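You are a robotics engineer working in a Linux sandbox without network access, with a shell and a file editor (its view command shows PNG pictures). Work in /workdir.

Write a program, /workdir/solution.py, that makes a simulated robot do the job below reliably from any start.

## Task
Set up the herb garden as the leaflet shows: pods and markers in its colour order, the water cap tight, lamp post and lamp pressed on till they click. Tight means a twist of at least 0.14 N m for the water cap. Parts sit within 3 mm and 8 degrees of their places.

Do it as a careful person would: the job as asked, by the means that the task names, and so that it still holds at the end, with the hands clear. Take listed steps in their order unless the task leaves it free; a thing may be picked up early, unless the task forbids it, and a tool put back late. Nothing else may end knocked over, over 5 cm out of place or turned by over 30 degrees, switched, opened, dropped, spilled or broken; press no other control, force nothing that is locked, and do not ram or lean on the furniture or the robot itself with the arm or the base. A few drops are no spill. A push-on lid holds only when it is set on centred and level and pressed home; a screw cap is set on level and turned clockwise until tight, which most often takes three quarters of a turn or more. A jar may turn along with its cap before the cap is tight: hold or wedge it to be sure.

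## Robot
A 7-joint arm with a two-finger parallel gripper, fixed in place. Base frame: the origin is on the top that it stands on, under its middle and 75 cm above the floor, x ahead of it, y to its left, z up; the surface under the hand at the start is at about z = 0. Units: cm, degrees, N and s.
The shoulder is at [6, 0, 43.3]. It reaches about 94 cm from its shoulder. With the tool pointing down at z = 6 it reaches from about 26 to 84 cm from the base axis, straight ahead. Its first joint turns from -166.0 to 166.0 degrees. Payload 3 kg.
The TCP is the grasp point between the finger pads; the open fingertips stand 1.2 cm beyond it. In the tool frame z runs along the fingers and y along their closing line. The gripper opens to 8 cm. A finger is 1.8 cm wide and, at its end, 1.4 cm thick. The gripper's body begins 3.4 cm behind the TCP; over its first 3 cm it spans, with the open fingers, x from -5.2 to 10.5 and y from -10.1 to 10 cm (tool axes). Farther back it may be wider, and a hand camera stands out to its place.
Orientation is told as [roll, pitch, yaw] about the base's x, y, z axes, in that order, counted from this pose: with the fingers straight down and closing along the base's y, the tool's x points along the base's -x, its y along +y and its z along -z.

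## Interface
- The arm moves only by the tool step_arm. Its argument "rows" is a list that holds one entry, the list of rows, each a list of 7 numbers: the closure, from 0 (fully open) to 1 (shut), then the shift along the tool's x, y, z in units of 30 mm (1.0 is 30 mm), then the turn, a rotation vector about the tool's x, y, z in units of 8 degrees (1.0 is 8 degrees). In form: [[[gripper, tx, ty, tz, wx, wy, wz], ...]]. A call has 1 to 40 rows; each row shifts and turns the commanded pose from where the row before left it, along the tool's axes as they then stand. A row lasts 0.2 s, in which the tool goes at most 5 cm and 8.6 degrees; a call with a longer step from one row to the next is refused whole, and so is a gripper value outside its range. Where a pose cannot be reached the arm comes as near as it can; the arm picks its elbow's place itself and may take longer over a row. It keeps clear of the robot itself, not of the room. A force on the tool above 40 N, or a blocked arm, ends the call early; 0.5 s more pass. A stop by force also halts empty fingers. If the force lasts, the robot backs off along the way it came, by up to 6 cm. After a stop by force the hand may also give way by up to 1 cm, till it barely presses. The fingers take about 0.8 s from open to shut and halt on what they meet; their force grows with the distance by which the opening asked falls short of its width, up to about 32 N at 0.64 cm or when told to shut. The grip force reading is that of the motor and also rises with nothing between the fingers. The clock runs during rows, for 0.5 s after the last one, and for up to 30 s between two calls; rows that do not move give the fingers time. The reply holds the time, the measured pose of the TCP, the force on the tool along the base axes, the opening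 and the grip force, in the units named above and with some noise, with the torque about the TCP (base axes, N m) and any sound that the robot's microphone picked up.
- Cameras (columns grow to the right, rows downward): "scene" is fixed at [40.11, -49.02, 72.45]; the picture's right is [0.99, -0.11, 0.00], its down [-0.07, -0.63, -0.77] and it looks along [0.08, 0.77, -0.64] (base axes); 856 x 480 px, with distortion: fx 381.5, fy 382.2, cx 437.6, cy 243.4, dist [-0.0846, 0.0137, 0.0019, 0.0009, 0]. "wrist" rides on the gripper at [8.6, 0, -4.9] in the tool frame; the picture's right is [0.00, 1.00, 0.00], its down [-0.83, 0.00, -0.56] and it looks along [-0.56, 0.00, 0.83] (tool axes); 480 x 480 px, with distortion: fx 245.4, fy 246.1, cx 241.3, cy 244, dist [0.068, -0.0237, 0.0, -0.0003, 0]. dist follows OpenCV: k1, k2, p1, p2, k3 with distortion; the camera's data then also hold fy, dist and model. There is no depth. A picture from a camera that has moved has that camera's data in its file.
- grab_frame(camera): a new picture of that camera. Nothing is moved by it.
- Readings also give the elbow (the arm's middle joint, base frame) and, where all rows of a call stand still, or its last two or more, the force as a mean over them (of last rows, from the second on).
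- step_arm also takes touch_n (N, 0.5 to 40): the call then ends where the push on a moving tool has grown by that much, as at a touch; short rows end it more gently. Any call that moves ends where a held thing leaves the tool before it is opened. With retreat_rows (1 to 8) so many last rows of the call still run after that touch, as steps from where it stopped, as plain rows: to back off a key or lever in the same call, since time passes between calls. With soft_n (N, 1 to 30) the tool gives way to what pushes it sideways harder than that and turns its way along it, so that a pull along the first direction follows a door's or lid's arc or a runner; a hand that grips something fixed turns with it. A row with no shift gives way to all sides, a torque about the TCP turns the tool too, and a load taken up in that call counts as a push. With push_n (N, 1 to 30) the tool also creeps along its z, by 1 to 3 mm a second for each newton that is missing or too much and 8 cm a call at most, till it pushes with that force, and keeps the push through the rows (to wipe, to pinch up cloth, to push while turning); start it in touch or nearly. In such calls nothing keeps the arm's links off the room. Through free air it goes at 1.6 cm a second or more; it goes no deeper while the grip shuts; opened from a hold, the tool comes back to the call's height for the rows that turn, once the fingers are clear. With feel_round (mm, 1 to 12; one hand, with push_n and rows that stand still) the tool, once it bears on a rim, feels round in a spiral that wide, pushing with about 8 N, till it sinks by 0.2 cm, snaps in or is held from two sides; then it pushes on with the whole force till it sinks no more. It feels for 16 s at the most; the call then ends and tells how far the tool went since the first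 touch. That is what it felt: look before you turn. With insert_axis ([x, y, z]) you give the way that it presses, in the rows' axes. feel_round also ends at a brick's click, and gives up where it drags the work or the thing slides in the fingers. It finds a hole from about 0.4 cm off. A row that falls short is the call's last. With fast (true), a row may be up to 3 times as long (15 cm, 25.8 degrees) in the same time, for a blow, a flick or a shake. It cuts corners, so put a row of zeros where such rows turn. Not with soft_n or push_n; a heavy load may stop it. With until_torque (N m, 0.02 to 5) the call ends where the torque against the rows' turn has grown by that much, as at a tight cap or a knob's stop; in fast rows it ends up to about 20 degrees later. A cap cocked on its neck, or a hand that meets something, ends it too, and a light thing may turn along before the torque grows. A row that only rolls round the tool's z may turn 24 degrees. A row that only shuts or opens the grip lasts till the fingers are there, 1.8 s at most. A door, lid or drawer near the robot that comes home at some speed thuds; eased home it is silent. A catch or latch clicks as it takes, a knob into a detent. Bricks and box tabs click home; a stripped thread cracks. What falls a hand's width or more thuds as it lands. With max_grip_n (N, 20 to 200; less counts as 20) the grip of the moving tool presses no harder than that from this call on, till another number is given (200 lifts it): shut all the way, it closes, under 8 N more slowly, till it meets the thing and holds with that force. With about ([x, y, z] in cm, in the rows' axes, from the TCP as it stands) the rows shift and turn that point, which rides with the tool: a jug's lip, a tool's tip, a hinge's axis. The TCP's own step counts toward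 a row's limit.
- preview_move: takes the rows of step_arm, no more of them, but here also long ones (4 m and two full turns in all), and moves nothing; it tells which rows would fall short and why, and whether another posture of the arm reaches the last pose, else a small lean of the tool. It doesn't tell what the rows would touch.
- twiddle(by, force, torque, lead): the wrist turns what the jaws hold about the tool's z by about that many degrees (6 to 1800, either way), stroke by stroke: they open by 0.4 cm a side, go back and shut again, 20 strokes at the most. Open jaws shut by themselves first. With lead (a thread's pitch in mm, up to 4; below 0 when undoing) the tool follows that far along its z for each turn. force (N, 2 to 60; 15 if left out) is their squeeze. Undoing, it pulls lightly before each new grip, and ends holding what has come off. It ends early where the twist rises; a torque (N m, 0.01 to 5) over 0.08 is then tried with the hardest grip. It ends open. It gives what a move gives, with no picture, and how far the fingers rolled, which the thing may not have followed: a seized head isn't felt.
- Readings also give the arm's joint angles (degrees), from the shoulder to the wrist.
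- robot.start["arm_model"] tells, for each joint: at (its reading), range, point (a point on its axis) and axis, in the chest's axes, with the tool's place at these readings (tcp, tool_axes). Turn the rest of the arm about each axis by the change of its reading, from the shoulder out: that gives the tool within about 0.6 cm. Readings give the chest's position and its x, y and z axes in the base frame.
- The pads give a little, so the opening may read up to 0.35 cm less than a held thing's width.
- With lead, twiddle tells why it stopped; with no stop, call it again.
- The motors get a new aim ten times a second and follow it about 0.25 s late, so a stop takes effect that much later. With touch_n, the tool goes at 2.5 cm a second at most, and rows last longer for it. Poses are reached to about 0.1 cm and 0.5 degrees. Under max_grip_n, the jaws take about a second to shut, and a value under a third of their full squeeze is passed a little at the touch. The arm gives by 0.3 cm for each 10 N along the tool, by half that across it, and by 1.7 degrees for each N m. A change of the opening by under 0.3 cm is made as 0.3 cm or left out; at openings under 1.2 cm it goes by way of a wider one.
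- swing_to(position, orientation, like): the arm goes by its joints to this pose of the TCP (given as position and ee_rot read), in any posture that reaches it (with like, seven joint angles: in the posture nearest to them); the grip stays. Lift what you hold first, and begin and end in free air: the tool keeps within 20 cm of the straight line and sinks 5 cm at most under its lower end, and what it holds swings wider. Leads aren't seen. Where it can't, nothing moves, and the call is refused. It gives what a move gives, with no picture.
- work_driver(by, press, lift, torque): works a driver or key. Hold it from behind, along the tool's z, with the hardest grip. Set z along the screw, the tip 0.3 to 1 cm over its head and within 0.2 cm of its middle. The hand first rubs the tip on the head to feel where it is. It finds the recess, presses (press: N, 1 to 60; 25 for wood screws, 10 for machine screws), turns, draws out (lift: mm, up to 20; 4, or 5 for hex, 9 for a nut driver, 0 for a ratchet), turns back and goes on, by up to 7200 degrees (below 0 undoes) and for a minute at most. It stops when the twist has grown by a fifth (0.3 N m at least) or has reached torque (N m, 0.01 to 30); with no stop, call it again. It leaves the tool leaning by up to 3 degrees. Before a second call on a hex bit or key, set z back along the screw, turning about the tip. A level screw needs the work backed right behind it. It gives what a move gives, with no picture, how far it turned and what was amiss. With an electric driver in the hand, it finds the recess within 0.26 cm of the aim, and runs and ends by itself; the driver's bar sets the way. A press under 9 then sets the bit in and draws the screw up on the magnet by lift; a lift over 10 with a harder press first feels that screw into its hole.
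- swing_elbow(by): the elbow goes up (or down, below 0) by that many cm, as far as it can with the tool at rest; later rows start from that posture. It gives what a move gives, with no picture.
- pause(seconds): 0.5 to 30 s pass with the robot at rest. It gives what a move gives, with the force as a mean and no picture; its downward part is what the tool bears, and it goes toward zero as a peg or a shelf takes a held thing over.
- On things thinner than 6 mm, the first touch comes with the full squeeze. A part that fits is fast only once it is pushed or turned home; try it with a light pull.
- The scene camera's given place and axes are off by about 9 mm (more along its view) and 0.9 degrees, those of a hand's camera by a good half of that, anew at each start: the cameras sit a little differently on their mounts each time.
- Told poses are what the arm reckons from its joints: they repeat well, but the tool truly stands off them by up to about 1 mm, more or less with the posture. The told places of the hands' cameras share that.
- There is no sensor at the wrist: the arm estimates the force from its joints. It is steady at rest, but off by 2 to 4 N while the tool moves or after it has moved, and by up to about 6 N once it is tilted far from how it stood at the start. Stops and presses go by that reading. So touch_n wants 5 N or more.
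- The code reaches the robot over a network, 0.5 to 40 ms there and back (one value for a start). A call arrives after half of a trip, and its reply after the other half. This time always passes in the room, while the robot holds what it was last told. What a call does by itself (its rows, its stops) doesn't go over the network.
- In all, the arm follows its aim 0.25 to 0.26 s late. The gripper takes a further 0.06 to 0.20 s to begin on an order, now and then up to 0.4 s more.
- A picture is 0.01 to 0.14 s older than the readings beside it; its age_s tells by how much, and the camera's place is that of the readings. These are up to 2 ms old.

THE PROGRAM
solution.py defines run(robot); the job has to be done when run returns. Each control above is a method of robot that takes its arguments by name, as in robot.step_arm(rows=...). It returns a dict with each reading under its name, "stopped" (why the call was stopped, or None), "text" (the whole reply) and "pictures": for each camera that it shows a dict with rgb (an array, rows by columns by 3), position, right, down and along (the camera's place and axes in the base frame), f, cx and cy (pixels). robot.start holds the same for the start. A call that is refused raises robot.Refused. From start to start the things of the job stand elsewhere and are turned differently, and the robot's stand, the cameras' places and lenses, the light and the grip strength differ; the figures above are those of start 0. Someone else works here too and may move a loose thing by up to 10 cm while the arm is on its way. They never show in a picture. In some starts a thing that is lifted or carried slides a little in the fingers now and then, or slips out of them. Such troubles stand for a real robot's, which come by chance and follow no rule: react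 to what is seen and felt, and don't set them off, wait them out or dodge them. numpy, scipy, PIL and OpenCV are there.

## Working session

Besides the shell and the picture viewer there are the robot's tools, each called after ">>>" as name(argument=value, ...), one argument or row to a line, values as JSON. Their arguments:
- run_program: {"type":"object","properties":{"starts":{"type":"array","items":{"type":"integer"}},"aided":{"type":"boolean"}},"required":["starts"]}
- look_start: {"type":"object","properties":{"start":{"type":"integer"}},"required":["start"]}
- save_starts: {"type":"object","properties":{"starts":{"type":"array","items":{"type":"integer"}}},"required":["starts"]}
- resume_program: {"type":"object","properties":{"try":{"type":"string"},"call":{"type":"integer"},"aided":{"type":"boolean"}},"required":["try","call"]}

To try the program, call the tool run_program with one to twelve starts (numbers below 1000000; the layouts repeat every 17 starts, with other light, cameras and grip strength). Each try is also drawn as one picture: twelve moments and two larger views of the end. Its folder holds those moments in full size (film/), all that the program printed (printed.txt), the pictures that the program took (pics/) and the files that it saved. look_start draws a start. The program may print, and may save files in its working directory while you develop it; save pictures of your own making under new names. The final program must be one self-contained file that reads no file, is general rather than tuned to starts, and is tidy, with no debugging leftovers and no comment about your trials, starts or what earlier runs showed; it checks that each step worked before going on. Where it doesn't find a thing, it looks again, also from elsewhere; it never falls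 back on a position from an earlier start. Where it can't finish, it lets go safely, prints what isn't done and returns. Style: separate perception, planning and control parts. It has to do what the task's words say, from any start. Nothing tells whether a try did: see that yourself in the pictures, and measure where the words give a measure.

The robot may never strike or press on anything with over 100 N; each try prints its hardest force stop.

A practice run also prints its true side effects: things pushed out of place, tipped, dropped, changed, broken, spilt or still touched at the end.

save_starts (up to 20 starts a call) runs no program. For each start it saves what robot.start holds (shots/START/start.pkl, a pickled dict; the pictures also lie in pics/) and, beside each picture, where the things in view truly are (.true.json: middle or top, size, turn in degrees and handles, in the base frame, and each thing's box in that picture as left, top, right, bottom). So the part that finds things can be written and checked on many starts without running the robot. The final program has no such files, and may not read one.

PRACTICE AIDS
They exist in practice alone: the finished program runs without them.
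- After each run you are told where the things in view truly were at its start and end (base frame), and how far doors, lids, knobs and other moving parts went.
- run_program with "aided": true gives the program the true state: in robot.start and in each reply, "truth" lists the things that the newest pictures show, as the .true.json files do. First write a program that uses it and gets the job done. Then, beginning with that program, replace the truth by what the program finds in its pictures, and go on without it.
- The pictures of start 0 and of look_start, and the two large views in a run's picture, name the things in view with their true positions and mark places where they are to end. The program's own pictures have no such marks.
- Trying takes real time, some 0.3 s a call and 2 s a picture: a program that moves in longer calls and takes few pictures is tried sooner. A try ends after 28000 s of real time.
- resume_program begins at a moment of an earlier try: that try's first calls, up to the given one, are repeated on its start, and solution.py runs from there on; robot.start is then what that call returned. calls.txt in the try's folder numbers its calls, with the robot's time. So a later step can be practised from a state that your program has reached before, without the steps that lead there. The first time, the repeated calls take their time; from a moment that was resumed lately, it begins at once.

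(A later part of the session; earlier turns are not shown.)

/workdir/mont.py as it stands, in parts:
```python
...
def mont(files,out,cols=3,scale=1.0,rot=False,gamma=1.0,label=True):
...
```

```bash
cd /workdir; cat src/00_head.py src/10_geometry.py src/20_robot_model.py
```

```text
"""Sets up the herb garden: net pots, pods, domes, markers, float gauge, water cap, lamp post, lamp.

Parts of this file: geometry, the robot's model, the kit's model, perception, planning, control, the job.
Lengths are in cm and angles in degrees; poses are in the robot's base frame unless said otherwise.
"""
import itertools
from dataclasses import dataclass, field

import cv2
import numpy as np
from scipy.optimize import least_squares
from scipy.spatial.transform import Rotation


# ======================================================================================
# Geometry
# ======================================================================================

X, Y, Z = np.eye(3)


def unit(v):
    v = np.asarray(v, float)
    return v / np.maximum(np.linalg.norm(v, axis=-1, keepdims=True), 1e-12)


def about(axis, degrees):
    """Rotation matrices about the coordinate axis 0, 1 or 2."""
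    a = np.radians(np.asarray(degrees, float))
    i, j = (axis + 1) % 3, (axis + 2) % 3
    R = np.zeros(a.shape + (3, 3))
    R[..., axis, axis] = 1
    R[..., i, i] = R[..., j, j] = np.cos(a)
    R[..., j, i] = np.sin(a)
    R[..., i, j] = -np.sin(a)
    return R


def turn(vector):
    """Rotation matrix of a rotation vector in degrees."""
    return Rotation.from_rotvec(np.radians(vector)).as_matrix()


def turn_of(R):
    return np.degrees(Rotation.from_matrix(R).as_rotvec())


def angle_between(a, b):
    return np.degrees(np.arccos(np.clip(np.dot(unit(a), unit(b)), -1, 1)))


def turn_onto(a, b):
    """The shortest rotation that takes the direction a to the direction b."""
    axis = np.cross(a, b)
    if np.linalg.norm(axis) < 1e-9:
        axis = np.cross(a, X if abs(unit(a)[0]) < 0.9 else Y)
    return turn(unit(axis) * angle_between(a, b))


class Pose:
    def __init__(self, p=(0, 0, 0), R=None):
        self.p = np.array(p, float)
        self.R = np.eye(3) if R is None else np.array(R, float)

    def __mul__(self, other):
        return Pose(self.p + self.R @ other.p, self.R @ other.R)

    def __call__(self, points):
        return np.asarray(points, float) @ self.R.T + self.p

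    def inv(self):
        return Pose(-self.R.T @ self.p, self.R.T)

    def moved(self, shift):
        return Pose(self.p + shift, self.R)

    def turned(self, R, centre=None):
        centre = self.p if centre is None else centre
        return Pose(centre + R @ (self.p - centre), R @ self.R)

    def toward(self, other, share):
        return Pose(self.p + share * (other.p - self.p), turn(share * turn_of(other.R @ self.R.T)) @ self.R)

    def gap_to(self, other):
        return np.linalg.norm(other.p - self.p), np.linalg.norm(turn_of(self.R.T @ other.R))


@dataclass
class Solid:
    """A box, or a cylinder round its z, with half sizes and rounded edges."""
    pose: Pose
    half: np.ndarray
    round: bool = False
    fillet: float = 0.0

    def placed(self, pose):
        return Solid(pose * self.pose, self.half, self.round, self.fillet)

    def skin(self, step):
        hx, hy, hz = self.half
        if self.round:
            return self.pose(lathe_skin([(0, -hz), (hx, -hz), (hx, hz), (0, hz)], step))
        return self.pose(loft_skin([(-hx, hx, -hy, hy, -hz), (-hx, hx, -hy, hy, hz)], step))


def box(x0, x1, y0, y1, z0, z1, fillet=0.0):
    low, high = np.array([x0, y0, z0], float), np.array([x1, y1, z1], float)
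    return Solid(Pose((low + high) / 2), (high - low) / 2, False, fillet)


def cylinder(radius, z0, z1, x=0.0, y=0.0):
    return Solid(Pose((x, y, (z0 + z1) / 2)), np.array([radius, radius, (z1 - z0) / 2]), True)


def spaced(a, b, step):
    a, b = np.asarray(a, float), np.asarray(b, float)
    return np.linspace(a, b, int(np.ceil(np.max(np.abs(b - a)) / step - 1e-9)) + 1)


def loft_skin(sections, step):
    """Surface points of a body given by rectangles (x0, x1, y0, y1, z)."""
    layers = np.vstack([spaced(a, b, step) for a, b in zip(sections, sections[1:])])
    points = []
    for k, (x0, x1, y0, y1, z) in enumerate(layers):
        grid = np.stack(np.meshgrid(spaced(x0, x1, step), spaced(y0, y1, step), [z]), -1)[:, :, 0]
        if 0 < k < len(layers) - 1:
            grid = np.vstack([grid[0], grid[-1], grid[1:-1, 0], grid[1:-1, -1]])
        points.append(grid.reshape(-1, 3))
    return np.vstack(points)


def ring(radius, z, count):
    a = np.arange(count) * 2 * np.pi / count
    return np.c_[radius * np.cos(a), radius * np.sin(a), np.full(count, float(z))]


def lathe_skin(profile, step):
    """Surface points of a body turned from a profile of (radius, z)."""
    line = np.vstack([spaced(a, b, step) for a, b in zip(profile, profile[1:])])
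    return np.vstack([ring(r, z, int(np.ceil(2 * np.pi * r / step)) + 1) for r, z in line])


class Cloud:
    """Surface points in small bunches, so that far bunches can be skipped."""

    def __init__(self, points, cell=2.6):
        keys = np.unique(np.floor(points / cell), axis=0, return_inverse=True)[1].ravel()
        bunches = [points[keys == k] for k in range(keys.max() + 1)]
        size = 24
        bunches = [np.resize(b[i:i + size], (size, 3)) for b in bunches for i in range(0, len(b), size)]
        self.points = np.array(bunches)
        self.centres = (self.points.min(1) + self.points.max(1)) / 2
        self.radii = np.linalg.norm(self.points - self.centres[:, None], axis=2).max(1)
        self.middle = self.centres.mean(0)
        self.reach = (np.linalg.norm(self.centres - self.middle, axis=1) + self.radii).max()


class Obstacles:
    """Signed distances to a set of solids."""

    def __init__(self, solids):
        self.p = np.array([s.pose.p for s in solids]).reshape(-1, 3)
        self.R = np.array([s.pose.R for s in solids]).reshape(-1, 3, 3)
        self.fillet = np.array([s.fillet for s in solids], float)
        self.half = np.array([s.half for s in solids]).reshape(-1, 3) - self.fillet[:, None]
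        self.round = np.array([s.round for s in solids], bool)

    def distance_to(self, index, points):
        """Distances of points[i, j] from the solid index[i]."""
        local = np.abs((points - self.p[index, None]) @ self.R[index])
        rounds = self.round[index]
        local[rounds, :, 0] = np.hypot(local[rounds, :, 0], local[rounds, :, 1])
        local[rounds, :, 1] = 0
        local -= self.half[index, None]
        x, y, z = local[..., 0], local[..., 1], local[..., 2]
        outside = np.sqrt(np.maximum(x, 0) ** 2 + np.maximum(y, 0) ** 2 + np.maximum(z, 0) ** 2)
        return outside + np.minimum(np.maximum(np.maximum(x, y), z), 0) - self.fillet[index, None]

    def distances(self, points):
        """Distances (solids by points)."""
        return self.distance_to(np.arange(len(self.p)), np.reshape(points, (1, -1, 3)))

    def distance(self, points):
        points = np.asarray(points, float)
        return self.distances(points).min(0, initial=99.0).reshape(points.shape[:-1])

    def clearance(self, cloud, p, R, cap):
        """The least distance of a cloud at each of the poses (p, R); at most cap."""
        least = np.full(len(p), float(cap))
        for start in range(0, len(p), 64):
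            pp, RR = p[start:start + 64], R[start:start + 64]
            solid, pose = np.nonzero(self.distances(pp + RR @ cloud.middle) < cloud.reach + cap)
            RT = RR.transpose(0, 2, 1)
            rough = self.distance_to(solid, (cloud.centres @ RT + pp[:, None])[pose])
            np.minimum.at(least, start + pose, (rough + cloud.radii).min(1, initial=cap))
            pair, bunch = np.nonzero((rough - cloud.radii < least[start + pose, None])
                                     & (least[start + pose, None] > 0))
            solid, pose = solid[pair], pose[pair]
            fine = self.distance_to(solid, cloud.points[bunch] @ RT[pose] + pp[pose, None])
            np.minimum.at(least, start + pose, fine.min(1, initial=cap))
        return least


def stacked(poses):
    return np.array([t.p for t in poses]).reshape(-1, 3), np.array([t.R for t in poses]).reshape(-1, 3, 3)


# ======================================================================================
# The robot's model: kinematics and shape
# ======================================================================================

DOWN = np.diag([-1.0, 1.0, -1.0])           # the tool's axes at orientation [0, 0, 0]
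SHOULDER = np.array([6.0, 0.0, 43.3])
UPPER_ARM = np.array([8.25, 0.0, 31.6])
FOREARM = np.array([-8.25, 0.0, 38.4])
WRIST = np.array([-8.8, 0.0, 20.7])
JOINT_RANGE = np.array([[-164, 164], [-99, 99], [-164, 164], [6, 174], [-164, 164], [-33, 179], [-209, 119.0]])
CAMERA = Pose((8.6, 0, -4.9), np.array([[0, 1, 0], [-0.826, 0, -0.5636], [-0.5636, 0, 0.826]]).T)
PAD_MIDDLE, PAD_HALF, TIP = 0.4, 0.8, 1.2   # along the tool's z
FULL_OPENING = 8.0
STAND = [box(-22, 14.7, -13.1, 21.8, 6.6, 10.0), cylinder(10, 0, 7, 4, 0), box(-10, 7, -10, 10, 10, 14),
         cylinder(7.1, 10, 50, 6, 0), cylinder(5.5, 10, 120, -14, 16)]

FOREARM_BALLS = np.array([[0, 0, -33, 7], [0, 0, -26, 6.5], [0, 0, -20, 6.3], [0, 4, -16, 5.5],
                          [0, 8, -11, 4.5], [0, 8, -5, 4.7], [0, 7, 0, 5.5]])
WRIST_BALLS = np.array([[0, -1, 0, 5.8], [-4.4, 0, 0, 5.5], [-8.8, 0, 2, 4.9], [-8.8, 0, -3.5, 5.3]])
# Points of the hand (tool frame), and how far the arm's own control keeps them from its first axis.
KEPT_OFF = np.array([[8.7, 0, -5.9, 11.9], [-4.1, 0, -6.2, 10.95], [0, 7.5, -6.5, 11.5], [0, -7.5, -6.5, 11.5],
                     [0, 0, -6.5, 11.5], [0, 0, -13, 12.5], [0, -6, -12.5, 11.5]])


def link_frames(q):
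    """The links' axes, the elbow, the wrist and the TCP at the joint angles q (rows of seven)."""
    q = np.asarray(q, float)
    R = [about(2, q[..., 0])]
    for k in range(1, 7):
        R.append(R[-1] @ about(1 if k % 2 else 2, q[..., k]))
    elbow = SHOULDER + R[2] @ UPPER_ARM
    wrist = elbow + R[3] @ FOREARM
    return R, elbow, wrist, wrist + R[5] @ WRIST


def tool_at(q):
    R, _, _, tcp = link_frames(q)
    return Pose(tcp, R[6])


def postures(tool, step=4.0):
    """The joint angles that reach a pose, sampled along the last joint."""
    q7 = np.arange(JOINT_RANGE[6, 0] + 1, JOINT_RANGE[6, 1], step)
    R6 = tool.R @ about(2, -q7)
    reach = tool.p - R6 @ WRIST - SHOULDER
    a, b = np.linalg.norm(UPPER_ARM), np.linalg.norm(FOREARM)
    bend = ((reach ** 2).sum(1) - a * a - b * b) / (2 * a * b)
    q4 = np.degrees(np.arccos(np.clip(bend, -1, 1)) + np.arctan2(UPPER_ARM[0], UPPER_ARM[2])
                    - np.arctan2(FOREARM[0], FOREARM[2]))
    in4 = UPPER_ARM @ about(1, q4) + FOREARM
    in6 = np.einsum('nij,ni->nj', R6, reach)
    slant = in4[:, 2] / np.hypot(in6[:, 0], in6[:, 2])
    solvable = (abs(bend) < 1) & (abs(slant) < 1)
    found = []
    for flip in (1, -1):
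        q6 = np.degrees(flip * np.arccos(np.clip(slant, -1, 1)) - np.arctan2(in6[:, 0], in6[:, 2]))
        q6 = (q6 + 107) % 360 - 107
        R5 = R6 @ about(1, -q6)
        in5 = np.einsum('nij,ni->nj', R5, reach) * np.sign(in4[:, :1])
        q5 = np.degrees(np.arctan2(-in5[:, 1], in5[:, 0]))
        R3 = R5 @ about(2, -q5) @ about(1, -q4)
        for lean in (1, -1):
            q1 = np.degrees(np.arctan2(lean * R3[:, 1, 2], lean * R3[:, 0, 2]))
            q2 = lean * np.degrees(np.arccos(np.clip(R3[:, 2, 2], -1, 1)))
            q3 = np.degrees(np.arctan2(lean * R3[:, 2, 1], -lean * R3[:, 2, 0]))
            found.append(np.c_[q1, q2, q3, q4, q5, q6, q7][solvable])
    found = np.vstack(found)
    return found[joint_room(found) > 0]


def joint_room(q):
    return np.minimum(q - JOINT_RANGE[:, 0], JOINT_RANGE[:, 1] - q).min(-1)


def arm_balls(q):
    """Centres (postures by balls) and radii of balls that enclose the forearm and the wrist."""
    R, _, wrist, _ = link_frames(q)
    centres = [balls[:, :3] @ R[k].transpose(0, 2, 1) + wrist[:, None]
               for k, balls in ((4, FOREARM_BALLS), (5, WRIST_BALLS))]
    return np.concatenate(centres, 1), np.r_[FOREARM_BALLS[:, 3], WRIST_BALLS[:, 3]]


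def off_axis(points):
    return np.hypot(points[..., 0] - SHOULDER[0], points[..., 1] - SHOULDER[1])


def body_room(p, R):
    """How much nearer to the robot's body the hand may come at the poses (p, R)."""
    return (off_axis(KEPT_OFF[:, :3] @ R.transpose(0, 2, 1) + p[:, None]) - KEPT_OFF[:, 3]).min(1)


def hand_skin(step):
    camera = Solid(Pose((8.65, 0, -5.95), CAMERA.R), np.array([1.35, 1.35, 1.35]))
    stalk = Solid(Pose((4.9, 0, -7.7), about(1, -22)), np.array([2.7, 0.6, 0.6]))
    return np.vstack([
        loft_skin([(-1.9, 1.9, -9.5, 9.5, -3.4), (-2.15, 2.15, -10.1, 10.1, -5), (-2.8, 2.8, -10.3, 10.1, -10.3)], step),
        box(-5.2, -2.5, -1.5, 1.5, -8.0, -4.5).skin(step), camera.skin(step), stalk.skin(step),
        lathe_skin([(3.2, -9), (3.2, -10), (4.4, -11.2), (4.4, -17)], step),
        box(-3.2, 3.2, -9.3, -3, -15, -10.5).skin(1.5 * step), box(-1, 1, 4, 10, -11.8, -10).skin(step)])


def finger_skin(opening, step=0.3):
    y = opening / 2
    finger = loft_skin([(-0.9, 0.9, y, y + 1.4, TIP), (-0.9, 0.9, y, y + 1.4, -0.5),
                        (-1.05, 1.05, y + 0.7, y + 2.5, -2.2), (-1.2, 1.2, y + 1.0, y + 2.5, -3.4)], step)
    return np.vstack([finger, finger * [1, -1, 1]])


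HAND = Cloud(hand_skin(0.55))
```

View /workdir/start0/pics/000_scene.png

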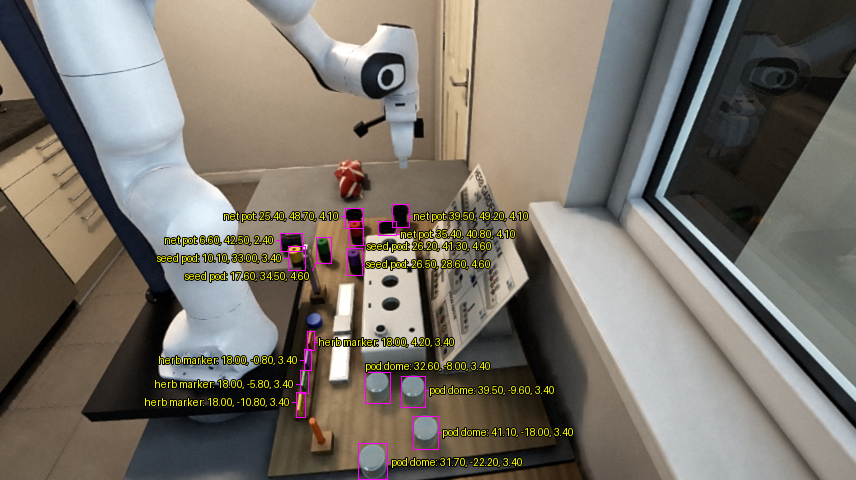

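View /workdir/start0/pics/000_wrist.png

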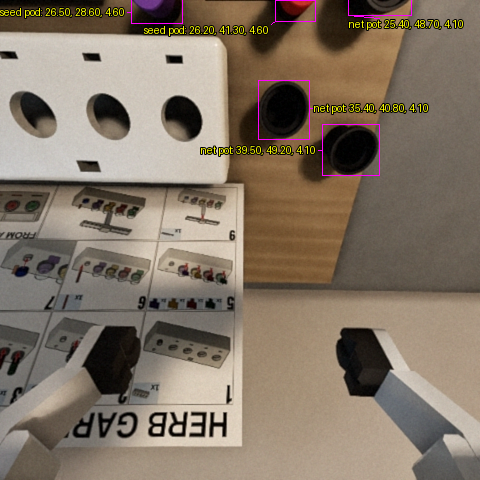

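```bash
cd /workdir; cat ex_base.py olib.py fit0.py mont.py tmp/tight.py; ls runs/*; ls shots/2 shots/2/pics
```

```text
import numpy as np, time, pickle
from scipy.spatial.transform import Rotation as Rot
R0=np.diag([-1.,1,-1])
def rot_of(e): return Rot.from_euler('xyz',e,degrees=True).as_matrix()@R0
def eul_of(R): return Rot.from_matrix(R@R0).as_euler('xyz',degrees=True)
def rows_to(p0,Ra,p1,Rb,g,step=3.0,turn=7.5):
    rv=Rot.from_matrix(Ra.T@Rb).as_rotvec()
    n=int(max(1,np.ceil(np.linalg.norm(p1-p0)/step),np.ceil(np.degrees(np.linalg.norm(rv))/turn)))
    rows=[];R=Ra
    for i in range(n):
        d=R.T@(p1-p0)/n
        rows.append([g,*(d/3),*(np.degrees(rv)/n/8)])
        R=R@Rot.from_rotvec(rv/n).as_matrix()
    return [[float(x) for x in r] for r in rows]
class X:
    def __init__(s,robot):
        s.r=robot; s.s=robot.start; s.log=[]; s.g=0.
    def show(s,tag):
        t=s.s
        print(tag,'->',t['position'],t['ee_rot'],t['joint angles'],t['contact_force'],t['finger_gap'],t['gripper_force'],t['stopped'],t['time_s'])
    def go(s,p,e,g=None,**k):
        if g is not None: s.g=g
        R=rot_of(e) if len(np.shape(e))==1 else e
        rows=rows_to(np.array(s.s['position']),rot_of(s.s['ee_rot']),np.array(p,float),R,s.g,k.pop('step',3.0))
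        s.s=s.r.step_arm(rows=[rows],**k); s.show(f'GO {np.round(p,2)} {np.round(eul_of(R),1)}')
    def rows(s,rows,**k):
        s.s=s.r.step_arm(rows=[rows],**k); s.show('ROWS')
    def look(s,cam='wrist'):
        r=s.r.grab_frame(camera=cam)
        s.log.append(dict(state={k:v for k,v in s.s.items() if k not in('truth','pictures')},cam=cam,pic=r['pictures'][cam],truth=r.get('truth')))
    def save(s): pickle.dump(s.log,open('log.pkl','wb'))
def short(t):
    for a,b in (('would fall short: ',''),('(1 is at the shoulder)',''),('no clear posture reaches the last pose from here','NOPOST'),('degrees about the base axes',''),('it does with the tool turned by',''),("the arm would meet the robot's body",'BODY'),('another posture of the arm reaches the last pose','OTHER')): t=t.replace(a,b)
    return t
def one(p0,Ra,p,R,g=0.):
    return [g,*map(float,Ra.T@(np.array(p)-p0)/3),*map(float,np.degrees(Rot.from_matrix(Ra.T@R).as_rotvec())/8)]
def swing(x,p,R,near):
    Q=ik(np.array(p,float),R); q=Q[np.abs(Q-near).sum(1).argmin()]
    x.s=x.r.swing_to(position=[float(v) for v in p],orientation=[float(v) for v in eul_of(R)],like=[float(v) for v in q]); x.show('SW %s %s'%(np.round(p,1),q.round(1)))
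def chain(x,poses):
    p,R=np.array(x.s['position']),rot_of(x.s['ee_rot']); rows=[]
    for a,b in poses: rows.append(one(p,R,np.array(a,float),b)); p,R=np.array(a,float),b
    return short(x.r.preview_move(rows=[rows])['text'])
import numpy as np, cv2, pickle, json, glob
from scipy.spatial.transform import Rotation as Rot
from scipy.optimize import least_squares
R0=np.diag([-1.,1,-1])
def rot_of(e): return Rot.from_euler('xyz',e,degrees=True).as_matrix()@R0
class Cam:
    def __init__(s,pic,d=None):
        s.rgb=pic.get('rgb'); s.pic=pic
        R=np.array([pic['right'],pic['down'],pic['along']],float).T
        u,_,vt=np.linalg.svd(R); s.R0=u@vt; s.p0=np.array(pic['position'],float)
        s.K=np.array([[pic['f'],0,pic['cx']],[0,pic['fy'],pic['cy']],[0,0,1.]]); s.D=np.array(pic['dist'],float)
        s.set(np.zeros(6) if d is None else d)
    def set(s,d):
        s.R=s.R0@Rot.from_rotvec(d[3:6]).as_matrix(); s.p=s.p0+s.R0@d[:3]
    def proj(s,P):
        c=(np.atleast_2d(P)-s.p)@s.R; x=c[:,0]/c[:,2]; y=c[:,1]/c[:,2]; r=x*x+y*y
        k1,k2,p1,p2,k3=s.D; f=1+k1*r+k2*r*r+k3*r**3
        return np.c_[s.K[0,0]*(x*f+2*p1*x*y+p2*(r+2*x*x))+s.K[0,2], s.K[1,1]*(y*f+p1*(r+2*y*y)+2*p2*x*y)+s.K[1,2]]
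    def ray(s,uv):
        n=cv2.undistortPoints(np.array(uv,float).reshape(-1,1,2),s.K,s.D).reshape(-1,2)
        return np.c_[n,np.ones(len(n))]@s.R.T
    def onz(s,uv,z):
        r=s.ray(uv); return s.p+r*((z-s.p[2])/r[:,2])[:,None]
    def plane(s,o,ex,ey,nx,ny):
        g=np.mgrid[0:ny,0:nx]; P=np.array(o)+g[1].reshape(-1,1)*np.array(ex)+g[0].reshape(-1,1)*np.array(ey)
        uv=s.proj(P).reshape(ny,nx,2).astype(np.float32)
        return cv2.remap(s.rgb,uv[...,0],uv[...,1],cv2.INTER_CUBIC)
def load_pic(f):
    p=json.load(open(f[:-4]+'.json')); p['rgb']=cv2.imread(f)[...,::-1].copy(); return p
def grid_img(cam,c,ex,ey,w,h,ppc=40,gamma=0.8,lab=(0,0)):
    """picture warped on the plane through c; ex right, ey down; 1 cm ticks"""
    ex=np.array(ex,float); ey=np.array(ey,float)
    im=cam.plane(np.array(c)-ex*w/2-ey*h/2,ex/ppc,ey/ppc,int(w*ppc),int(h*ppc))
    im=(255*(im/255.)**gamma).astype(np.uint8)[...,::-1].copy()
    ov=im.copy()
    a=np.dot(c,ex); b=np.dot(c,ey)
    for i in range(int(np.ceil(a-w/2)),int(a+w/2)+1):
        u=int(round((i-a+w/2)*ppc)); cv2.line(ov,(u,0),(u,im.shape[0]),(255,255,0),1); cv2.putText(im,str(int(i*np.sign(ex.sum()))),(u+1,10),0,0.35,(0,255,255),1)
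    for i in range(int(np.ceil(b-h/2)),int(b+h/2)+1):
        u=int(round((i-b+h/2)*ppc)); cv2.line(ov,(0,u),(im.shape[1],u),(255,255,0),1); cv2.putText(im,str(int(i*np.sign(ey.sum()))),(1,u-1),0,0.35,(0,255,255),1)
    return cv2.addWeighted(im,0.8,ov,0.2,0)
from olib import *
import sys
def circle(c,r,n):
    a=np.arange(n)*2*np.pi/n; d=np.c_[np.cos(a),np.sin(a),0*a]; return np.array(c)+r*d,d
def rect(c,hx,hy,n):
    P=[];D=[]
    for s in(-1,1):
        for t in np.linspace(-1,1,n)*0.7: P.append([c[0]+s*hx,c[1]+t*hy,c[2]]); D.append([s,0,0])
        for t in np.linspace(-1,1,3)*0.4: P.append([c[0]+t*hx,c[1]+s*hy,c[2]]); D.append([0,s,0])
    return np.array(P),np.array(D,float)
names='y0 pitch r sx shx shy px py phx phy gx gy gr nx ny nz nr'.split()
m0=np.array([15,7.333,2.05,-4.75,0.28,0.75,4.85,4,0.65,1.15,4.2,-14.8,0.65,-2.2,-14.8,1.2,1.0])
def model(m):
    m=dict(zip(names,m)); parts=[]
    for i in range(4):
        y=15-i*m['pitch']; parts+= [circle([0,y,0],m['r'],40),rect([m['sx'],y,0],m['shx'],m['shy'],6)]
    parts+=[rect([m['px'],m['py'],0],m['phx'],m['phy'],8),circle([m['gx'],m['gy'],0],m['gr'],20),circle([m['nx'],m['ny'],m['nz']],m['nr'],24)]
    return np.vstack([p[0] for p in parts]),np.vstack([p[1] for p in parts])
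def world(x):
    P,D=model(x[10:]); R=Rot.from_rotvec([0,0,x[9]]).as_matrix(); return P@R.T+x[6:9],D@R.T
def measure(c,P,D,w):
    uv=c.proj(P); T=np.cross([0,0,1.],D); t=c.proj(P+0.01*T)-uv; n=np.c_[t[:,1],-t[:,0]]; n/=np.linalg.norm(n,axis=1)[:,None]
    n*=np.sign(((c.proj(P+0.01*D)-uv)*n).sum(1))[:,None]
    s=np.arange(-w-1,w+1.01,0.25); q=(uv[:,None]+n[:,None]*s[None,:,None]).astype(np.float32)
    pr=cv2.remap(c.gray,q[...,0],q[...,1],cv2.INTER_CUBIC)
    g=(pr[:,4:]-pr[:,:-4]); s=s[2:-2]
    g=cv2.GaussianBlur(g,(5,1),1.0)
    k=g[:,1:-1].argmax(1)+1; i=np.arange(len(k)); a,b,cc=g[i,k-1],g[i,k],g[i,k+1]
    off=s[k]+0.25*np.clip(0.5*(a-cc)/np.minimum(a-2*b+cc,-1e-6),-1,1)
    ok=(b>8)&(b>=a)&(b>=cc)&(uv>4).all(1)&(uv<475).all(1)&(pr[:,-1]>60)
    return ok,uv+n*off[:,None],n
def fit(cams,x,free,ws=(10,8,5,3,2,1.5,1.5)):
    for c in cams: c.gray=cv2.cvtColor(c.rgb,cv2.COLOR_RGB2GRAY).astype(np.float32)
    for it,w in enumerate(ws):
        fr=np.arange(10) if w>3 else free
        P,D=world(x); M=[]
        for c in cams: c.set(x[:6]); M.append(measure(c,P,D,w))
        def res(z):
            y=x.copy(); y[fr]=z; P,D=world(y); out=[]
            for c,(ok,q,n) in zip(cams,M):
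                c.set(y[:6]); out.append(((c.proj(P[ok])-q[ok])*n[ok]).sum(1))
            return np.concatenate(out+[y[:3]/0.5*0.3,y[3:6]/0.01*0.3])
        r=least_squares(res,x[fr],loss='cauchy',f_scale=max(0.3,w/5),x_scale='jac'); x[fr]=r.x
    print('n',len(r.fun),'mad',np.median(abs(r.fun)).round(3))
    print('he',x[:3].round(3),np.degrees(x[3:6]).round(2),'pose',x[6:9].round(3),np.degrees(x[9]).round(2)); print({a:round(float(b),3) for a,b in zip(names,x[10:])})
    # per view shift
    for c,(ok,q,n) in zip(cams,M):
        P,D=world(x); c.set(x[:6])
        rr=least_squares(lambda d:((c.proj(P[ok]+[d[0],d[1],d[2]])-q[ok])*n[ok]).sum(1),np.zeros(3),loss='cauchy',f_scale=0.3)
        print('  view',ok.sum(),rr.x.round(3),np.median(abs(rr.fun)).round(3))
    return x
if __name__=='__main__':
    L=pickle.load(open('runs/003_start2/log.pkl','rb'))
    cams=[Cam(L[i]['pic']) for i in (11,12,13,14,15,16,18)]
    x=np.r_[np.zeros(6),36.2,15.7,8.9,0,m0]
    fit(cams,x,np.r_[0:10,11:len(x)],(14,12,10,8,5,3,2,1.5,1.5))
    cams=[Cam(load_pic(f'runs/002_start0/pics/{i:03d}_wrist.png')) for i in (2,5,7,10,12,14,22,25,27,29,31,34,36)]
    x=np.r_[np.zeros(6),36.2,15.7,8.9,0,m0]
    x=fit(cams,x,np.r_[0:10,11:len(x)],(14,12,10,8,5,3,2,1.5,1.5)); np.save('tmp/he0.npy',x[:6])
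import sys,cv2,numpy as np,glob,os
def mont(files,out,cols=3,scale=1.0,rot=False,gamma=1.0,label=True):
    ims=[]
    for f in files:
        im=cv2.imread(f) if isinstance(f,str) else f
        if rot: im=im[::-1,::-1].copy()
        if gamma!=1: im=(255*(im/255.)**gamma).astype(np.uint8)
        if scale!=1: im=cv2.resize(im,None,fx=scale,fy=scale,interpolation=cv2.INTER_CUBIC if scale>1 else cv2.INTER_AREA)
        if label and isinstance(f,str): cv2.putText(im,os.path.basename(f)[:-4],(4,14),0,0.5,(0,255,255),1)
        ims.append(im)
    h=max(i.shape[0] for i in ims); w=max(i.shape[1] for i in ims)
    ims=[cv2.copyMakeBorder(i,0,h-i.shape[0],0,w-i.shape[1],0) for i in ims]
    while len(ims)%cols: ims.append(np.zeros_like(ims[0]))
    cv2.imwrite(out,np.vstack([np.hstack(ims[i:i+cols]) for i in range(0,len(ims),cols)]))
if __name__=='__main__':
    import argparse
    a=argparse.ArgumentParser(); a.add_argument('dir'); a.add_argument('ids',nargs='+'); a.add_argument('-c',type=int,default=3); a.add_argument('-s',type=float,default=1); a.add_argument('-r',action='store_true'); a.add_argument('-g',type=float,default=1); a.add_argument('-o',default='tmp/m.png')
    a=a.parse_args()
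    fs=[glob.glob(f'{a.dir}/pics/{int(i):03d}_*.png')[-1] for i in a.ids]
    mont(fs,a.o,a.c,a.s,a.r,a.g)
import time,sys
for f in ('00_head','10_geometry','20_robot_model'): exec(open(f'src/{f}.py').read())
np.set_printoptions(suppress=True,linewidth=160,precision=2)
print(HAND.points.shape)
def world(dy,stage,lamp=True):
    S=dict(table=box(-30,70,-60,100,-5,0),board=box(13,65,-22.3+dy,53.7+dy,0,1.2),trough=box(29.7,42.7,-3.3+dy,34.7+dy,0,8.8,0.5),neck=cylinder(1.4,8.8,10.1,33.8,1.2+dy),
      rack=box(16.5,19.5,-13.3+dy,6.7+dy,1.2,2.9),ph=box(15.7,19.3,17.4+dy,22+dy,1.2,3.6),gh=box(20.8,24.2,-19.5+dy,-16.1+dy,1.2,3.6))
    for i,s in enumerate(STAND): S[f'stand{i}']=s
    if stage>=5:
        for i in range(4): S[f'pot{i}']=cylinder(2.6,8.8,10.2,36,30.5-7.2*i+dy); S[f'dome{i}']=cylinder(2.2,8.8,13.7,36,30.5-7.2*i+dy)
    if stage>5:
        for i in range(4): S[f'mk{i}']=box(31,31.6,28.7-7.2*i+dy,32.3-7.2*i+dy,8.8,11.2)
    if stage<5:
        for i in range(4): S[f'mk{i}']=box(17.7,18.3,-12.6+5*i+dy,-9+5*i+dy,3,5.4)
    if stage<6: S['gauge']=cylinder(.6,1.2,11.2,22.5,-17.8+dy)
    else: S['gauge']=cylinder(.6,1.2,11.5,40.2,1.2+dy)
    if stage<7: S['cap']=cylinder(1.8,1.2,3.1,17.5,11.2+dy)
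    if stage<=8: S['post']=box(16.75,18.25,18.45+dy,20.95+dy,1.2,18)
    else: S['post']=box(40,41.6,18.45+dy,20.95+dy,8,23.6)
    if lamp: S['bar']=box(22.5,26.5,-5.3+dy,22.7+dy,1.2,2.6); S['hub']=box(22.5,26.5,6.4+dy,11+dy,1.2,3.9)
    return S
def overlap(t,ctr,axis_u,uh,z0,z1):
    g=np.stack(np.meshgrid(np.linspace(-.8,.8,9),[0],np.linspace(-.35,1.15,9)),-1).reshape(-1,3); w=t(g)
    return ((abs((w-ctr)@axis_u)<=uh)&(w[:,2]>z0)&(w[:,2]<z1)).mean()*1.8*1.7
def best(S,cands,opening,show=2):
    O=Obstacles(list(S.values())); p,R=stacked([c[0] for c in cands]); br=body_room(p,R); idx=np.nonzero(br>0)[0]
    if not len(idx): print('    none'); return
    F=Cloud(finger_skin(opening))
    c=np.minimum(O.clearance(HAND,p[idx],R[idx],2),O.clearance(F,p[idx],R[idx],2)+0.3)
    k=0
    for j in np.argsort(-c)[:200]:
        t=cands[idx[j]][0]; Q=postures(t)
        if not len(Q): continue
        ctr,rad=arm_balls(Q); ok=(O.distance(ctr)-rad).min(1)>1.5
        if not ok.any(): continue
        d=O.distances(t(np.vstack([HAND.points.reshape(-1,3),finger_skin(opening)]))).min(1)
        print('   ',round(c[j],2),'body',round(br[idx[j]],2),cands[idx[j]][1],t.p,[(list(S)[i],round(float(d[i]),2)) for i in np.argsort(d)[:3]],'jr',joint_room(Q[ok]).max().round())
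        k+=1
        if k>=show: break
if __name__=='__main__':
  for dy in (0,5):
    for i in range(4):
        y=-10.8+5*i+dy
        for name,yaw,ths in(('in',0,range(0,62,2)),('out',180,range(-10,40,1))):
            print('marker',dy,y,name); C=[]
            for th in ths:
                R=about(1,th)@about(2,yaw)@DOWN
                for x in np.arange(17.2,18.9,.1):
                    for z in np.arange(4.8,6.2,.1):
                        t=Pose((x,y,z),R); o=overlap(t,np.array([18,y,0]),X,.3,3,5.4)
                        if .4<o<.55: C.append((t,(th,round(float(o),2))))
            best(world(dy,5),C,4.0,1)
runs/002_start0:
calls.txt
film
film.png
log.pkl
pics
printed.txt
solution.py

runs/003_start2:
calls.txt
film
film.png
log.pkl
pics
printed.txt
solution.py

runs/004_start2:
calls.txt
film
film.png
log.pkl
pics
printed.txt
solution.py

runs/005_start2:
calls.txt
film
film.png
pics
printed.txt
solution.py

runs/006_start2:
calls.txt
film
film.png
pics
printed.txt
solution.py
shots/2:
pics
start.pkl

shots/2/pics:
000_scene.json
000_scene.png
000_scene.true.json
000_wrist.json
000_wrist.png
000_wrist.true.json
```

```bash
cd /workdir; cat runs/003_start2/printed.txt | head -80; cat runs/003_start2/calls.txt | head -40; cat shots/2/pics/000_scene.true.json | head -60; python3 -c "
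import pickle
s=pickle.load(open('shots/2/start.pkl','rb'))
for k,v in s.items():
    if k=='pictures':
        for n,p in v.items(): print(n,{a:(b if a!='rgb' else b.shape) for a,b in p.items()})
    else: print(k,repr(v)[:600])
"
```

```text
GO [28 38 34] [0. 0. 0.] -> [28.04, 37.94, 33.97] [0.2, 0.1, 0.0] [65.0, -11.1, -5.2, 145.9, -1.2, 45.1, 60.7] [0.6, 1.0, 0.4] 7.99 0.0 None 1.4
ROWS -> [28.03, 37.97, 33.99] [0.0, 0.0, -0.1] [64.9, -11.1, -5.1, 145.8, -1.3, 45.2, 60.9] [0.7, 1.1, 0.4] 7.99 0.0 None 2.5
ROWS -> [28.03, 37.97, 33.99] [0.0, 0.0, -0.1] [64.9, -11.1, -5.1, 145.8, -1.3, 45.2, 60.9] [0.8, 1.1, 0.4] 7.99 0.1 None 3.7
pause -> [28.03, 37.97, 33.99] [0.0, 0.0, -0.1] [64.9, -11.1, -5.1, 145.8, -1.3, 45.2, 60.9] [0.7, 1.1, 0.4] 7.99 0.1 None 5.2
GO [28 38 34] [0. 0. 0.] -> [28.03, 37.97, 33.99] [0.0, 0.0, -0.1] [64.9, -11.1, -5.1, 145.8, -1.3, 45.2, 60.9] [0.7, 1.1, 0.4] 7.99 0.0 None 6.0
GO [28 38 34] [0. 0. 0.] -> [27.95, 38.05, 33.99] [0.0, 0.0, 0.0] [65.0, -11.0, -5.0, 145.8, -1.3, 45.2, 61.0] [1.3, 0.9, 0.7] 7.99 0.1 None 6.7
GO [28 38 34] [0. 0. 0.] -> [28.04, 38.0, 33.97] [0.0, 0.0, 0.0] [64.9, -11.1, -5.1, 145.9, -1.3, 45.2, 60.9] [0.9, 1.1, 0.5] 7.99 0.1 None 7.5
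ROWS -> [28.04, 38.0, 33.97] [0.0, 0.0, 0.0] [64.9, -11.1, -5.1, 145.9, -1.3, 45.2, 60.9] [0.9, 1.2, 0.5] 7.99 0.1 None 8.2
ROWS -> [27.89, 37.98, 33.98] [0.0, 0.0, 0.0] [65.0, -11.2, -5.0, 146.0, -1.3, 45.1, 61.1] [0.9, 0.8, 0.7] 7.99 0.0 None 9.0
ROWS -> [27.89, 37.98, 33.98] [0.0, 0.0, 0.0] [65.0, -11.2, -5.0, 146.0, -1.3, 45.2, 61.1] [0.9, 0.8, 0.7] 7.99 0.1 None 9.7
ROWS -> [27.89, 37.98, 33.98] [0.0, 0.0, 0.0] [65.0, -11.2, -5.0, 146.0, -1.3, 45.2, 61.1] [0.8, 0.9, 0.6] 7.99 0.1 None 10.4
ROWS -> [27.9, 37.99, 33.84] [0.0, 0.0, 0.0] [65.0, -11.1, -5.0, 146.0, -1.3, 45.0, 61.0] [1.1, 0.7, 1.0] 7.99 0.0 None 11.2
GO [22 32 30] [0. 0. 0.] -> [21.95, 31.98, 30.05] [0.2, -0.1, -0.1] [65.3, -20.6, -2.0, 162.3, -1.2, 38.1, 64.4] [0.7, 1.3, 1.3] 7.99 0.2 None 12.6
GO [22 32 30] [ 0.  0. 45.] -> [22.03, 32.02, 30.03] [0.1, 0.1, 45.3] [73.4, -20.5, -11.1, 162.0, -6.0, 38.4, 22.4] [0.3, 0.0, 2.4] 7.99 0.1 None 14.6
GO [22 32 30] [ 0.  0. 90.] -> [22.0, 31.95, 29.94] [0.1, 0.1, 90.2] [81.3, -21.3, -19.8, 162.0, -11.2, 38.9, -18.7] [0.6, 1.1, 0.4] 7.99 0.1 None 16.4
GO [22 32 30] [  0.   0. 135.] -> [22.0, 32.07, 29.98] [0.2, 0.1, 134.9] [87.4, -22.1, -26.5, 161.6, -15.3, 39.5, -60.3] [0.7, -0.3, 1.8] 7.99 0.0 None 18.2
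GO [22 32 30] [ 0.  0. 45.] -> [22.03, 31.98, 30.01] [-0.1, -0.1, 44.8] [73.8, -20.7, -11.5, 162.1, -6.7, 38.3, 23.5] [-0.1, 0.0, 0.6] 7.99 0.1 None 21.3
GO [22 32 30] [  0.   0. -45.] -> [22.04, 31.96, 29.97] [0.2, 0.0, -45.1] [58.9, -20.4, 5.0, 162.3, 2.7, 37.9, 106.5] [0.9, 0.4, 1.3] 7.99 0.0 None 24.2
GO [22 32 30] [  0.   0. -90.] -> [22.01, 32.01, 30.04] [-0.2, 0.1, -89.1] [5.5, -39.4, 63.6, 158.9, 46.6, 51.9, 118.7] [0.4, 0.1, 0.2] 7.99 0.0 None 26.1
GO [24 32 32] [0. 0. 0.] -> [23.94, 31.99, 31.95] [0.0, 0.1, 0.1] [16.2, -30.1, 47.9, 158.1, 30.4, 47.5, 38.2] [-1.0, 0.2, 0.6] 7.99 0.1 None 29.1
GO [26 34 34] [  0. -50.  45.] -> [26.0, 34.0, 33.99] [-0.4, -50.3, 45.6] [99.6, -36.1, -49.0, 166.9, -122.8, 30.3, 112.0] [-1.5, -0.9, 1.4] 7.99 0.1 None 33.9
GO [26 34 34] [-50.   0. -45.] -> [25.97, 34.02, 34.04] [-49.8, -0.1, -45.1] [104.9, 18.8, -52.7, 117.9, 16.5, 101.8, 87.6] [2.3, -1.6, 1.0] 7.99 0.1 None 37.9
GO [26 34 34] [0. 0. 0.] -> [26.0, 33.97, 34.07] [-0.4, 0.1, -0.1] [106.3, -27.1, -48.0, 152.2, -26.2, 50.3, 79.4] [0.0, -0.9, -0.5] 0.0 20.8 None 40.3
ROWS -> [25.99, 33.97, 34.06] [-0.5, 0.2, -0.2] [106.3, -27.1, -47.9, 152.2, -26.1, 50.3, 79.5] [-0.1, -0.8, -0.6] 0.0 20.8 None 41.1
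GO [26 34 34] [  0. -50.  45.] -> [26.05, 34.01, 34.02] [0.1, -50.3, 45.0] [92.0, -31.2, -40.7, 165.6, -124.6, 24.9, 118.1] [-0.5, -1.2, 0.1] 0.0 20.8 None 43.5
GO [26 34 34] [ 50.   0. 135.] -> [26.02, 33.96, 33.97] [50.3, -0.4, 134.9] [163.0, -52.9, -96.7, 117.0, -22.2, 105.0, -45.4] [2.0, -1.7, 0.5] 0.0 21.2 None 47.9
GO [26 34 34] [ 0.  0. 45.] -> [26.0, 34.03, 33.95] [-0.5, -0.3, 45.0] [112.2, -30.4, -53.7, 152.1, -32.1, 51.6, 38.9] [0.1, 0.1, 1.5] 7.99 0.0 None 51.3
GO [38 15 30] [ 0. 30.  0.] -> [38.14, 15.05, 29.9] [0.2, 30.3, 0.4] [102.5, -29.8, -82.1, 142.5, -16.1, 71.8, 37.8] [0.1, 1.3, 2.3] 7.99 0.2 None 53.5
GO [42 15 26] [ 0. 30.  0.] -> [41.98, 15.0, 26.03] [0.1, 30.0, 0.0] [119.4, -29.5, -100.9, 136.9, -18.2, 68.0, 35.9] [1.4, 1.0, 2.4] 7.99 0.1 None 54.4
GO [38 15 26] [ 0. 25. 70.] -> [37.98, 15.09, 25.99] [-0.2, 24.9, 70.2] [113.8, -30.9, -83.3, 147.7, -46.9, 71.0, -2.9] [2.0, -0.9, 1.0] 7.99 0.0 None 57.0
GO [38 15 26] [  0.  25. -70.] -> [38.04, 15.02, 25.96] [-0.1, 25.0, -70.4] [78.9, -28.8, -70.3, 164.0, -4.3, 30.2, 86.1] [-0.5, 0.9, 1.3] 7.99 0.0 None 61.4
GO [36 24 22] [ 0. 10.  0.] -> [35.94, 24.01, 22.03] [0.0, 10.0, 0.1] [127.3, -15.7, -95.1, 153.4, -18.0, 35.1, 48.7] [1.6, 0.3, 1.0] 7.99 0.0 None 64.0
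GO [38  6 22] [ 0. 10.  0.] -> [38.01, 5.96, 22.0] [0.2, 10.1, 0.1] [80.1, -24.3, -79.3, 161.1, -36.6, 40.8, 35.5] [1.2, 1.5, 0.3] 7.99 0.1 None 66.0
GO [38  6 22] [  0.  20. -90.] -> [37.96, 6.0, 21.98] [0.3, 19.9, -90.1] [66.8, -23.2, -73.5, 170.7, -7.8, 17.9, 92.5] [-1.6, 0.7, 2.9] 7.99 0.0 None 69.2
GO [38 24 22] [ 0. 20. 90.] -> [37.98, 19.88, 21.9] [0.2, 20.2, 130.9] [72.6, 24.7, -28.2, 128.2, 163.8, -33.0, 109.4] [1.1, -0.8, 0.1] 7.99 0.0 None 74.6
GO [44 15 28] [ 0. 50.  0.] -> [37.98, 19.72, 21.92] [-0.4, 20.1, 130.3] [72.9, 24.4, -28.6, 128.7, 163.7, -32.5, 110.1] [1.1, -0.6, -0.4] 7.99 0.0 None 75.4
1 1.4 s step_arm
2 2.5 s step_arm
3 3.7 s step_arm
4 5.2 s pause
5 6.0 s step_arm
6 6.7 s step_arm
7 7.5 s step_arm
8 8.2 s step_arm
9 9.0 s step_arm
10 9.7 s step_arm
11 10.4 s step_arm
12 11.2 s step_arm
13 12.6 s step_arm
14 12.6 s grab_frame
15 14.6 s step_arm
16 14.6 s grab_frame
17 16.4 s step_arm
18 16.4 s grab_frame
19 18.2 s step_arm
20 18.2 s grab_frame
21 21.3 s step_arm
22 24.2 s step_arm
23 24.3 s grab_frame
24 26.1 s step_arm
25 26.1 s grab_frame
26 29.1 s step_arm
27 33.9 s step_arm
28 34.0 s grab_frame
29 37.9 s step_arm
30 38.0 s grab_frame
31 40.3 s step_arm
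32 41.1 s step_arm
33 41.1 s grab_frame
34 43.5 s step_arm
35 43.5 s grab_frame
36 47.9 s step_arm
37 48.0 s grab_frame
38 51.3 s step_arm
39 53.5 s step_arm
40 54.4 s step_arm
{"time_s": 0.0, "things": [{"name": "net pot", "centre": [13.9, 36.0, 4.1], "size": [5.2, 5.2, 5.8], "yaw": -49.0, "tilt": 0, "foot_top_z": [1.2, 7.0], "box": [474, 249, 507, 289]}, {"name": "seed pod", "centre": [22.4, 42.9, 4.6], "size": [3.3, 3.3, 6.8], "yaw": 9.0, "tilt": 0, "foot_top_z": [1.2, 8.0], "box": [475, 314, 502, 349]}, {"name": "pod dome", "centre": [28.0, -11.1, 3.4], "size": [4.4, 4.4, 4.4], "yaw": -57.0, "tilt": 0, "foot_top_z": [1.2, 5.6], "box": [259, 165, 287, 191]}, {"name": "herb marker", "centre": [18.0, -5.8, 3.4], "size": [3.6, 0.6, 4.0], "yaw": -90.0, "tilt": 0, "foot_top_z": [1.4, 5.4], "box": [317, 154, 332, 171]}, {"name": "net pot", "centre": [31.0, 41.0, 4.1], "size": [5.2, 5.2, 5.8], "yaw": -90.0, "tilt": 0, "foot_top_z": [1.2, 7.0], "box": [422, 343, 458, 383]}, {"name": "seed pod", "centre": [21.7, 26.7, 4.6], "size": [3.3, 3.3, 6.8], "yaw": -126.0, "tilt": 0, "foot_top_z": [1.2, 8.0], "box": [406, 247, 428, 282]}, {"name": "pod dome", "centre": [28.6, -18.4, 3.4], "size": [4.4, 4.4, 4.4], "yaw": 167.0, "tilt": 0, "foot_top_z": [1.2, 5.6], "box": [240, 149, 267, 177]}, {"name": "herb marker", "centre": [18.0, 4.2, 3.4], "size": [3.6, 0.6, 4.0], "yaw": -90.0, "tilt": 0, "foot_top_z": [1.4, 5.4], "box": [346, 178, 362, 195]}, {"name": "net pot", "centre": [26.2, 49.6, 4.1], "size": [5.2, 5.2, 5.8], "yaw": 53.0, "tilt": 0, "foot_top_z": [1.2, 7.0], "box": [489, 360, 528, 400]}, {"name": "seed pod", "centre": [13.7, 46.0, 4.6], "size": [3.3, 3.3, 6.8], "yaw": -117.0, "tilt": 0, "foot_top_z": [1.2, 8.0], "box": [524, 289, 553, 324]}, {"name": "pod dome", "centre": [39.5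, -9.6, 3.4], "size": [4.4, 4.4, 4.4], "yaw": -90.0, "tilt": 0, "foot_top_z": [1.2, 5.6], "box": [213, 199, 240, 223]}, {"name": "herb marker", "centre": [18.0, -10.8, 3.4], "size": [3.6, 0.6, 4.0], "yaw": -90.0, "tilt": 0, "foot_top_z": [1.4, 5.4], "box": [305, 143, 319, 160]}, {"name": "net pot", "centre": [41.1, 47.1, 4.1], "size": [5.2, 5.2, 5.8], "yaw": 148.0, "tilt": 0, "foot_top_z": [1.2, 7.0], "box": [399, 429, 440, 475]}, {"name": "seed pod", "centre": [23.9, 34.9, 4.6], "size": [3.3, 3.3, 6.8], "yaw": -123.0, "tilt": 0, "foot_top_z": [1.2, 8.0], "box": [433, 287, 455, 322]}, {"name": "pod dome", "centre": [46.9, -18.1, 3.4], "size": [4.4, 4.4, 4.4], "yaw": -28.0, "tilt": 0, "foot_top_z": [1.2, 5.6], "box": [161, 198, 195, 228]}, {"name": "herb marker", "centre": [18.0, -0.8, 3.4], "size": [3.6, 0.6, 4.0], "yaw": -90.0, "tilt": 0, "foot_top_z": [1.4, 5.4], "box": [331, 166, 346, 182]}]}stopped None
text 'time_s: 0.0\nposition: [21.45, 46.02, 31.28]\nee_rot: [0.0, 0.0, 0.0]\ncontact_force: [0.0, 0.0, 0.0]\nmoment: [0.0, 0.0, 0.0]\nfinger_gap: 7.99\ngripper_force: 0.1\njoint angles: [71.3, -0.6, 0.1, 138.6, 0.0, 42.0, 71.4]\nelbow: [8.5, 7.51, 74.99]\nchest position: [-0.0, -0.01, 43.31]\nchest axes: [[1.0, 0.0004, 0.0], [-0.0004, 1.0, 0.0], [0.0, 0.0, 1.0]]'
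time_s 0.0
position [21.45, 46.02, 31.28]
ee_rot [0.0, 0.0, 0.0]
contact_force [0.0, 0.0, 0.0]
moment [0.0, 0.0, 0.0]
finger_gap 7.99
gripper_force 0.1
joint angles [71.3, -0.6, 0.1, 138.6, 0.0, 42.0, 71.4]
elbow [8.5, 7.51, 74.99]
chest position [-0.0, -0.01, 43.31]
chest axes [[1.0, 0.0004, 0.0], [-0.0004, 1.0, 0.0], [0.0, 0.0, 1.0]]
scene {'position': array([39.29, 49.29, 55.69]), 'right': array([-0.7067,  0.7075,  0.    ]), 'down': array([ 0.5961,  0.5955, -0.5386]), 'along': array([-0.381 , -0.3806, -0.8426]), 'f': 357.0, 'cx': 437.6, 'cy': 243.4, 'fy': 357.7, 'dist': array([-0.0846,  0.0137,  0.0019,  0.0009,  0.    ]), 'model': 'radial', 'age_s': 0.041, 'rgb': (480, 856, 3)}
wrist {'position': array([12.89, 46.1 , 36.17]), 'right': array([5.0e-04, 1.0e+00, 1.2e-03]), 'down': array([ 0.827 , -0.0011,  0.5621]), 'along': array([ 5.621e-01,  7.000e-04, -8.270e-01]), 'f': 245.4, 'cx': 241.3, 'cy': 244.0, 'fy': 246.1, 'dist': array([ 0.068 , -0.0237,  0.    , -0.0003,  0.    ]), 'model': 'radial', 'age_s': 0.021, 'rgb': (480, 480, 3)}
arm_model {'at': [71.28, -0.6, 0.12, 138.58, 0.05, 42.0, 71.44], 'range': [[-164.0, 164.0], [-99.0, 99.0], [-164.0, 164.0], [6.0, 174.0], [-164.0, 164.0], [-33.0, 179.0], [-209.0, 119.0]], 'point': [[6.0, 0.0, 0.0], [6.0, 0.0, 0.0], [5.89, -0.32, 31.6], [8.52, 7.5, 31.69], [18.67, 37.68, 8.68], [18.67, 37.68, 8.68], [21.48, 46.02, -2.01]], 'axis': [[0.0, 0.0, 1.0], [-0.9471, 0.3209, 0.0], [-0.0034, -0.01, 0.9999], [-0.9478, 0.3189, 0.0], [0.2135, 0.6345, -0.7429], [-0.9476, 0.3195, 0.0005], [-0.0004, 0.0006, -1.0]], 'slides': [False, False, False, False, False, False, False], 'tcp': [21.48, 46.03, -12.0
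```

```bash
cd /workdir; ls runs/003_start2/pics runs/004_start2/pics | grep png | tr '\n' ' '; python3 - <<'E'
import glob
from mont import mont
mont(sorted(glob.glob('runs/004_start2/pics/*.png'))[:16],'tmp/m.png',4,0.75,False,0.8)
E
```

```text
000_scene.png 000_wrist.png 016_scene.png 018_scene.png 020_scene.png 022_scene.png 026_scene.png 028_scene.png 032_scene.png 034_scene.png 037_wrist.png 040_scene.png 042_scene.png 047_wrist.png 049_wrist.png 052_wrist.png 054_wrist.png 056_wrist.png 059_wrist.png 062_wrist.png 064_wrist.png 000_scene.png 000_wrist.png 007_scene.png 011_wrist.png 013_wrist.png 016_wrist.png 019_wrist.png 022_wrist.png 024_wrist.png 026_wrist.png 029_wrist.png 031_wrist.png 033_wrist.png 036_wrist.png 038_wrist.png 040_wrist.png 
```

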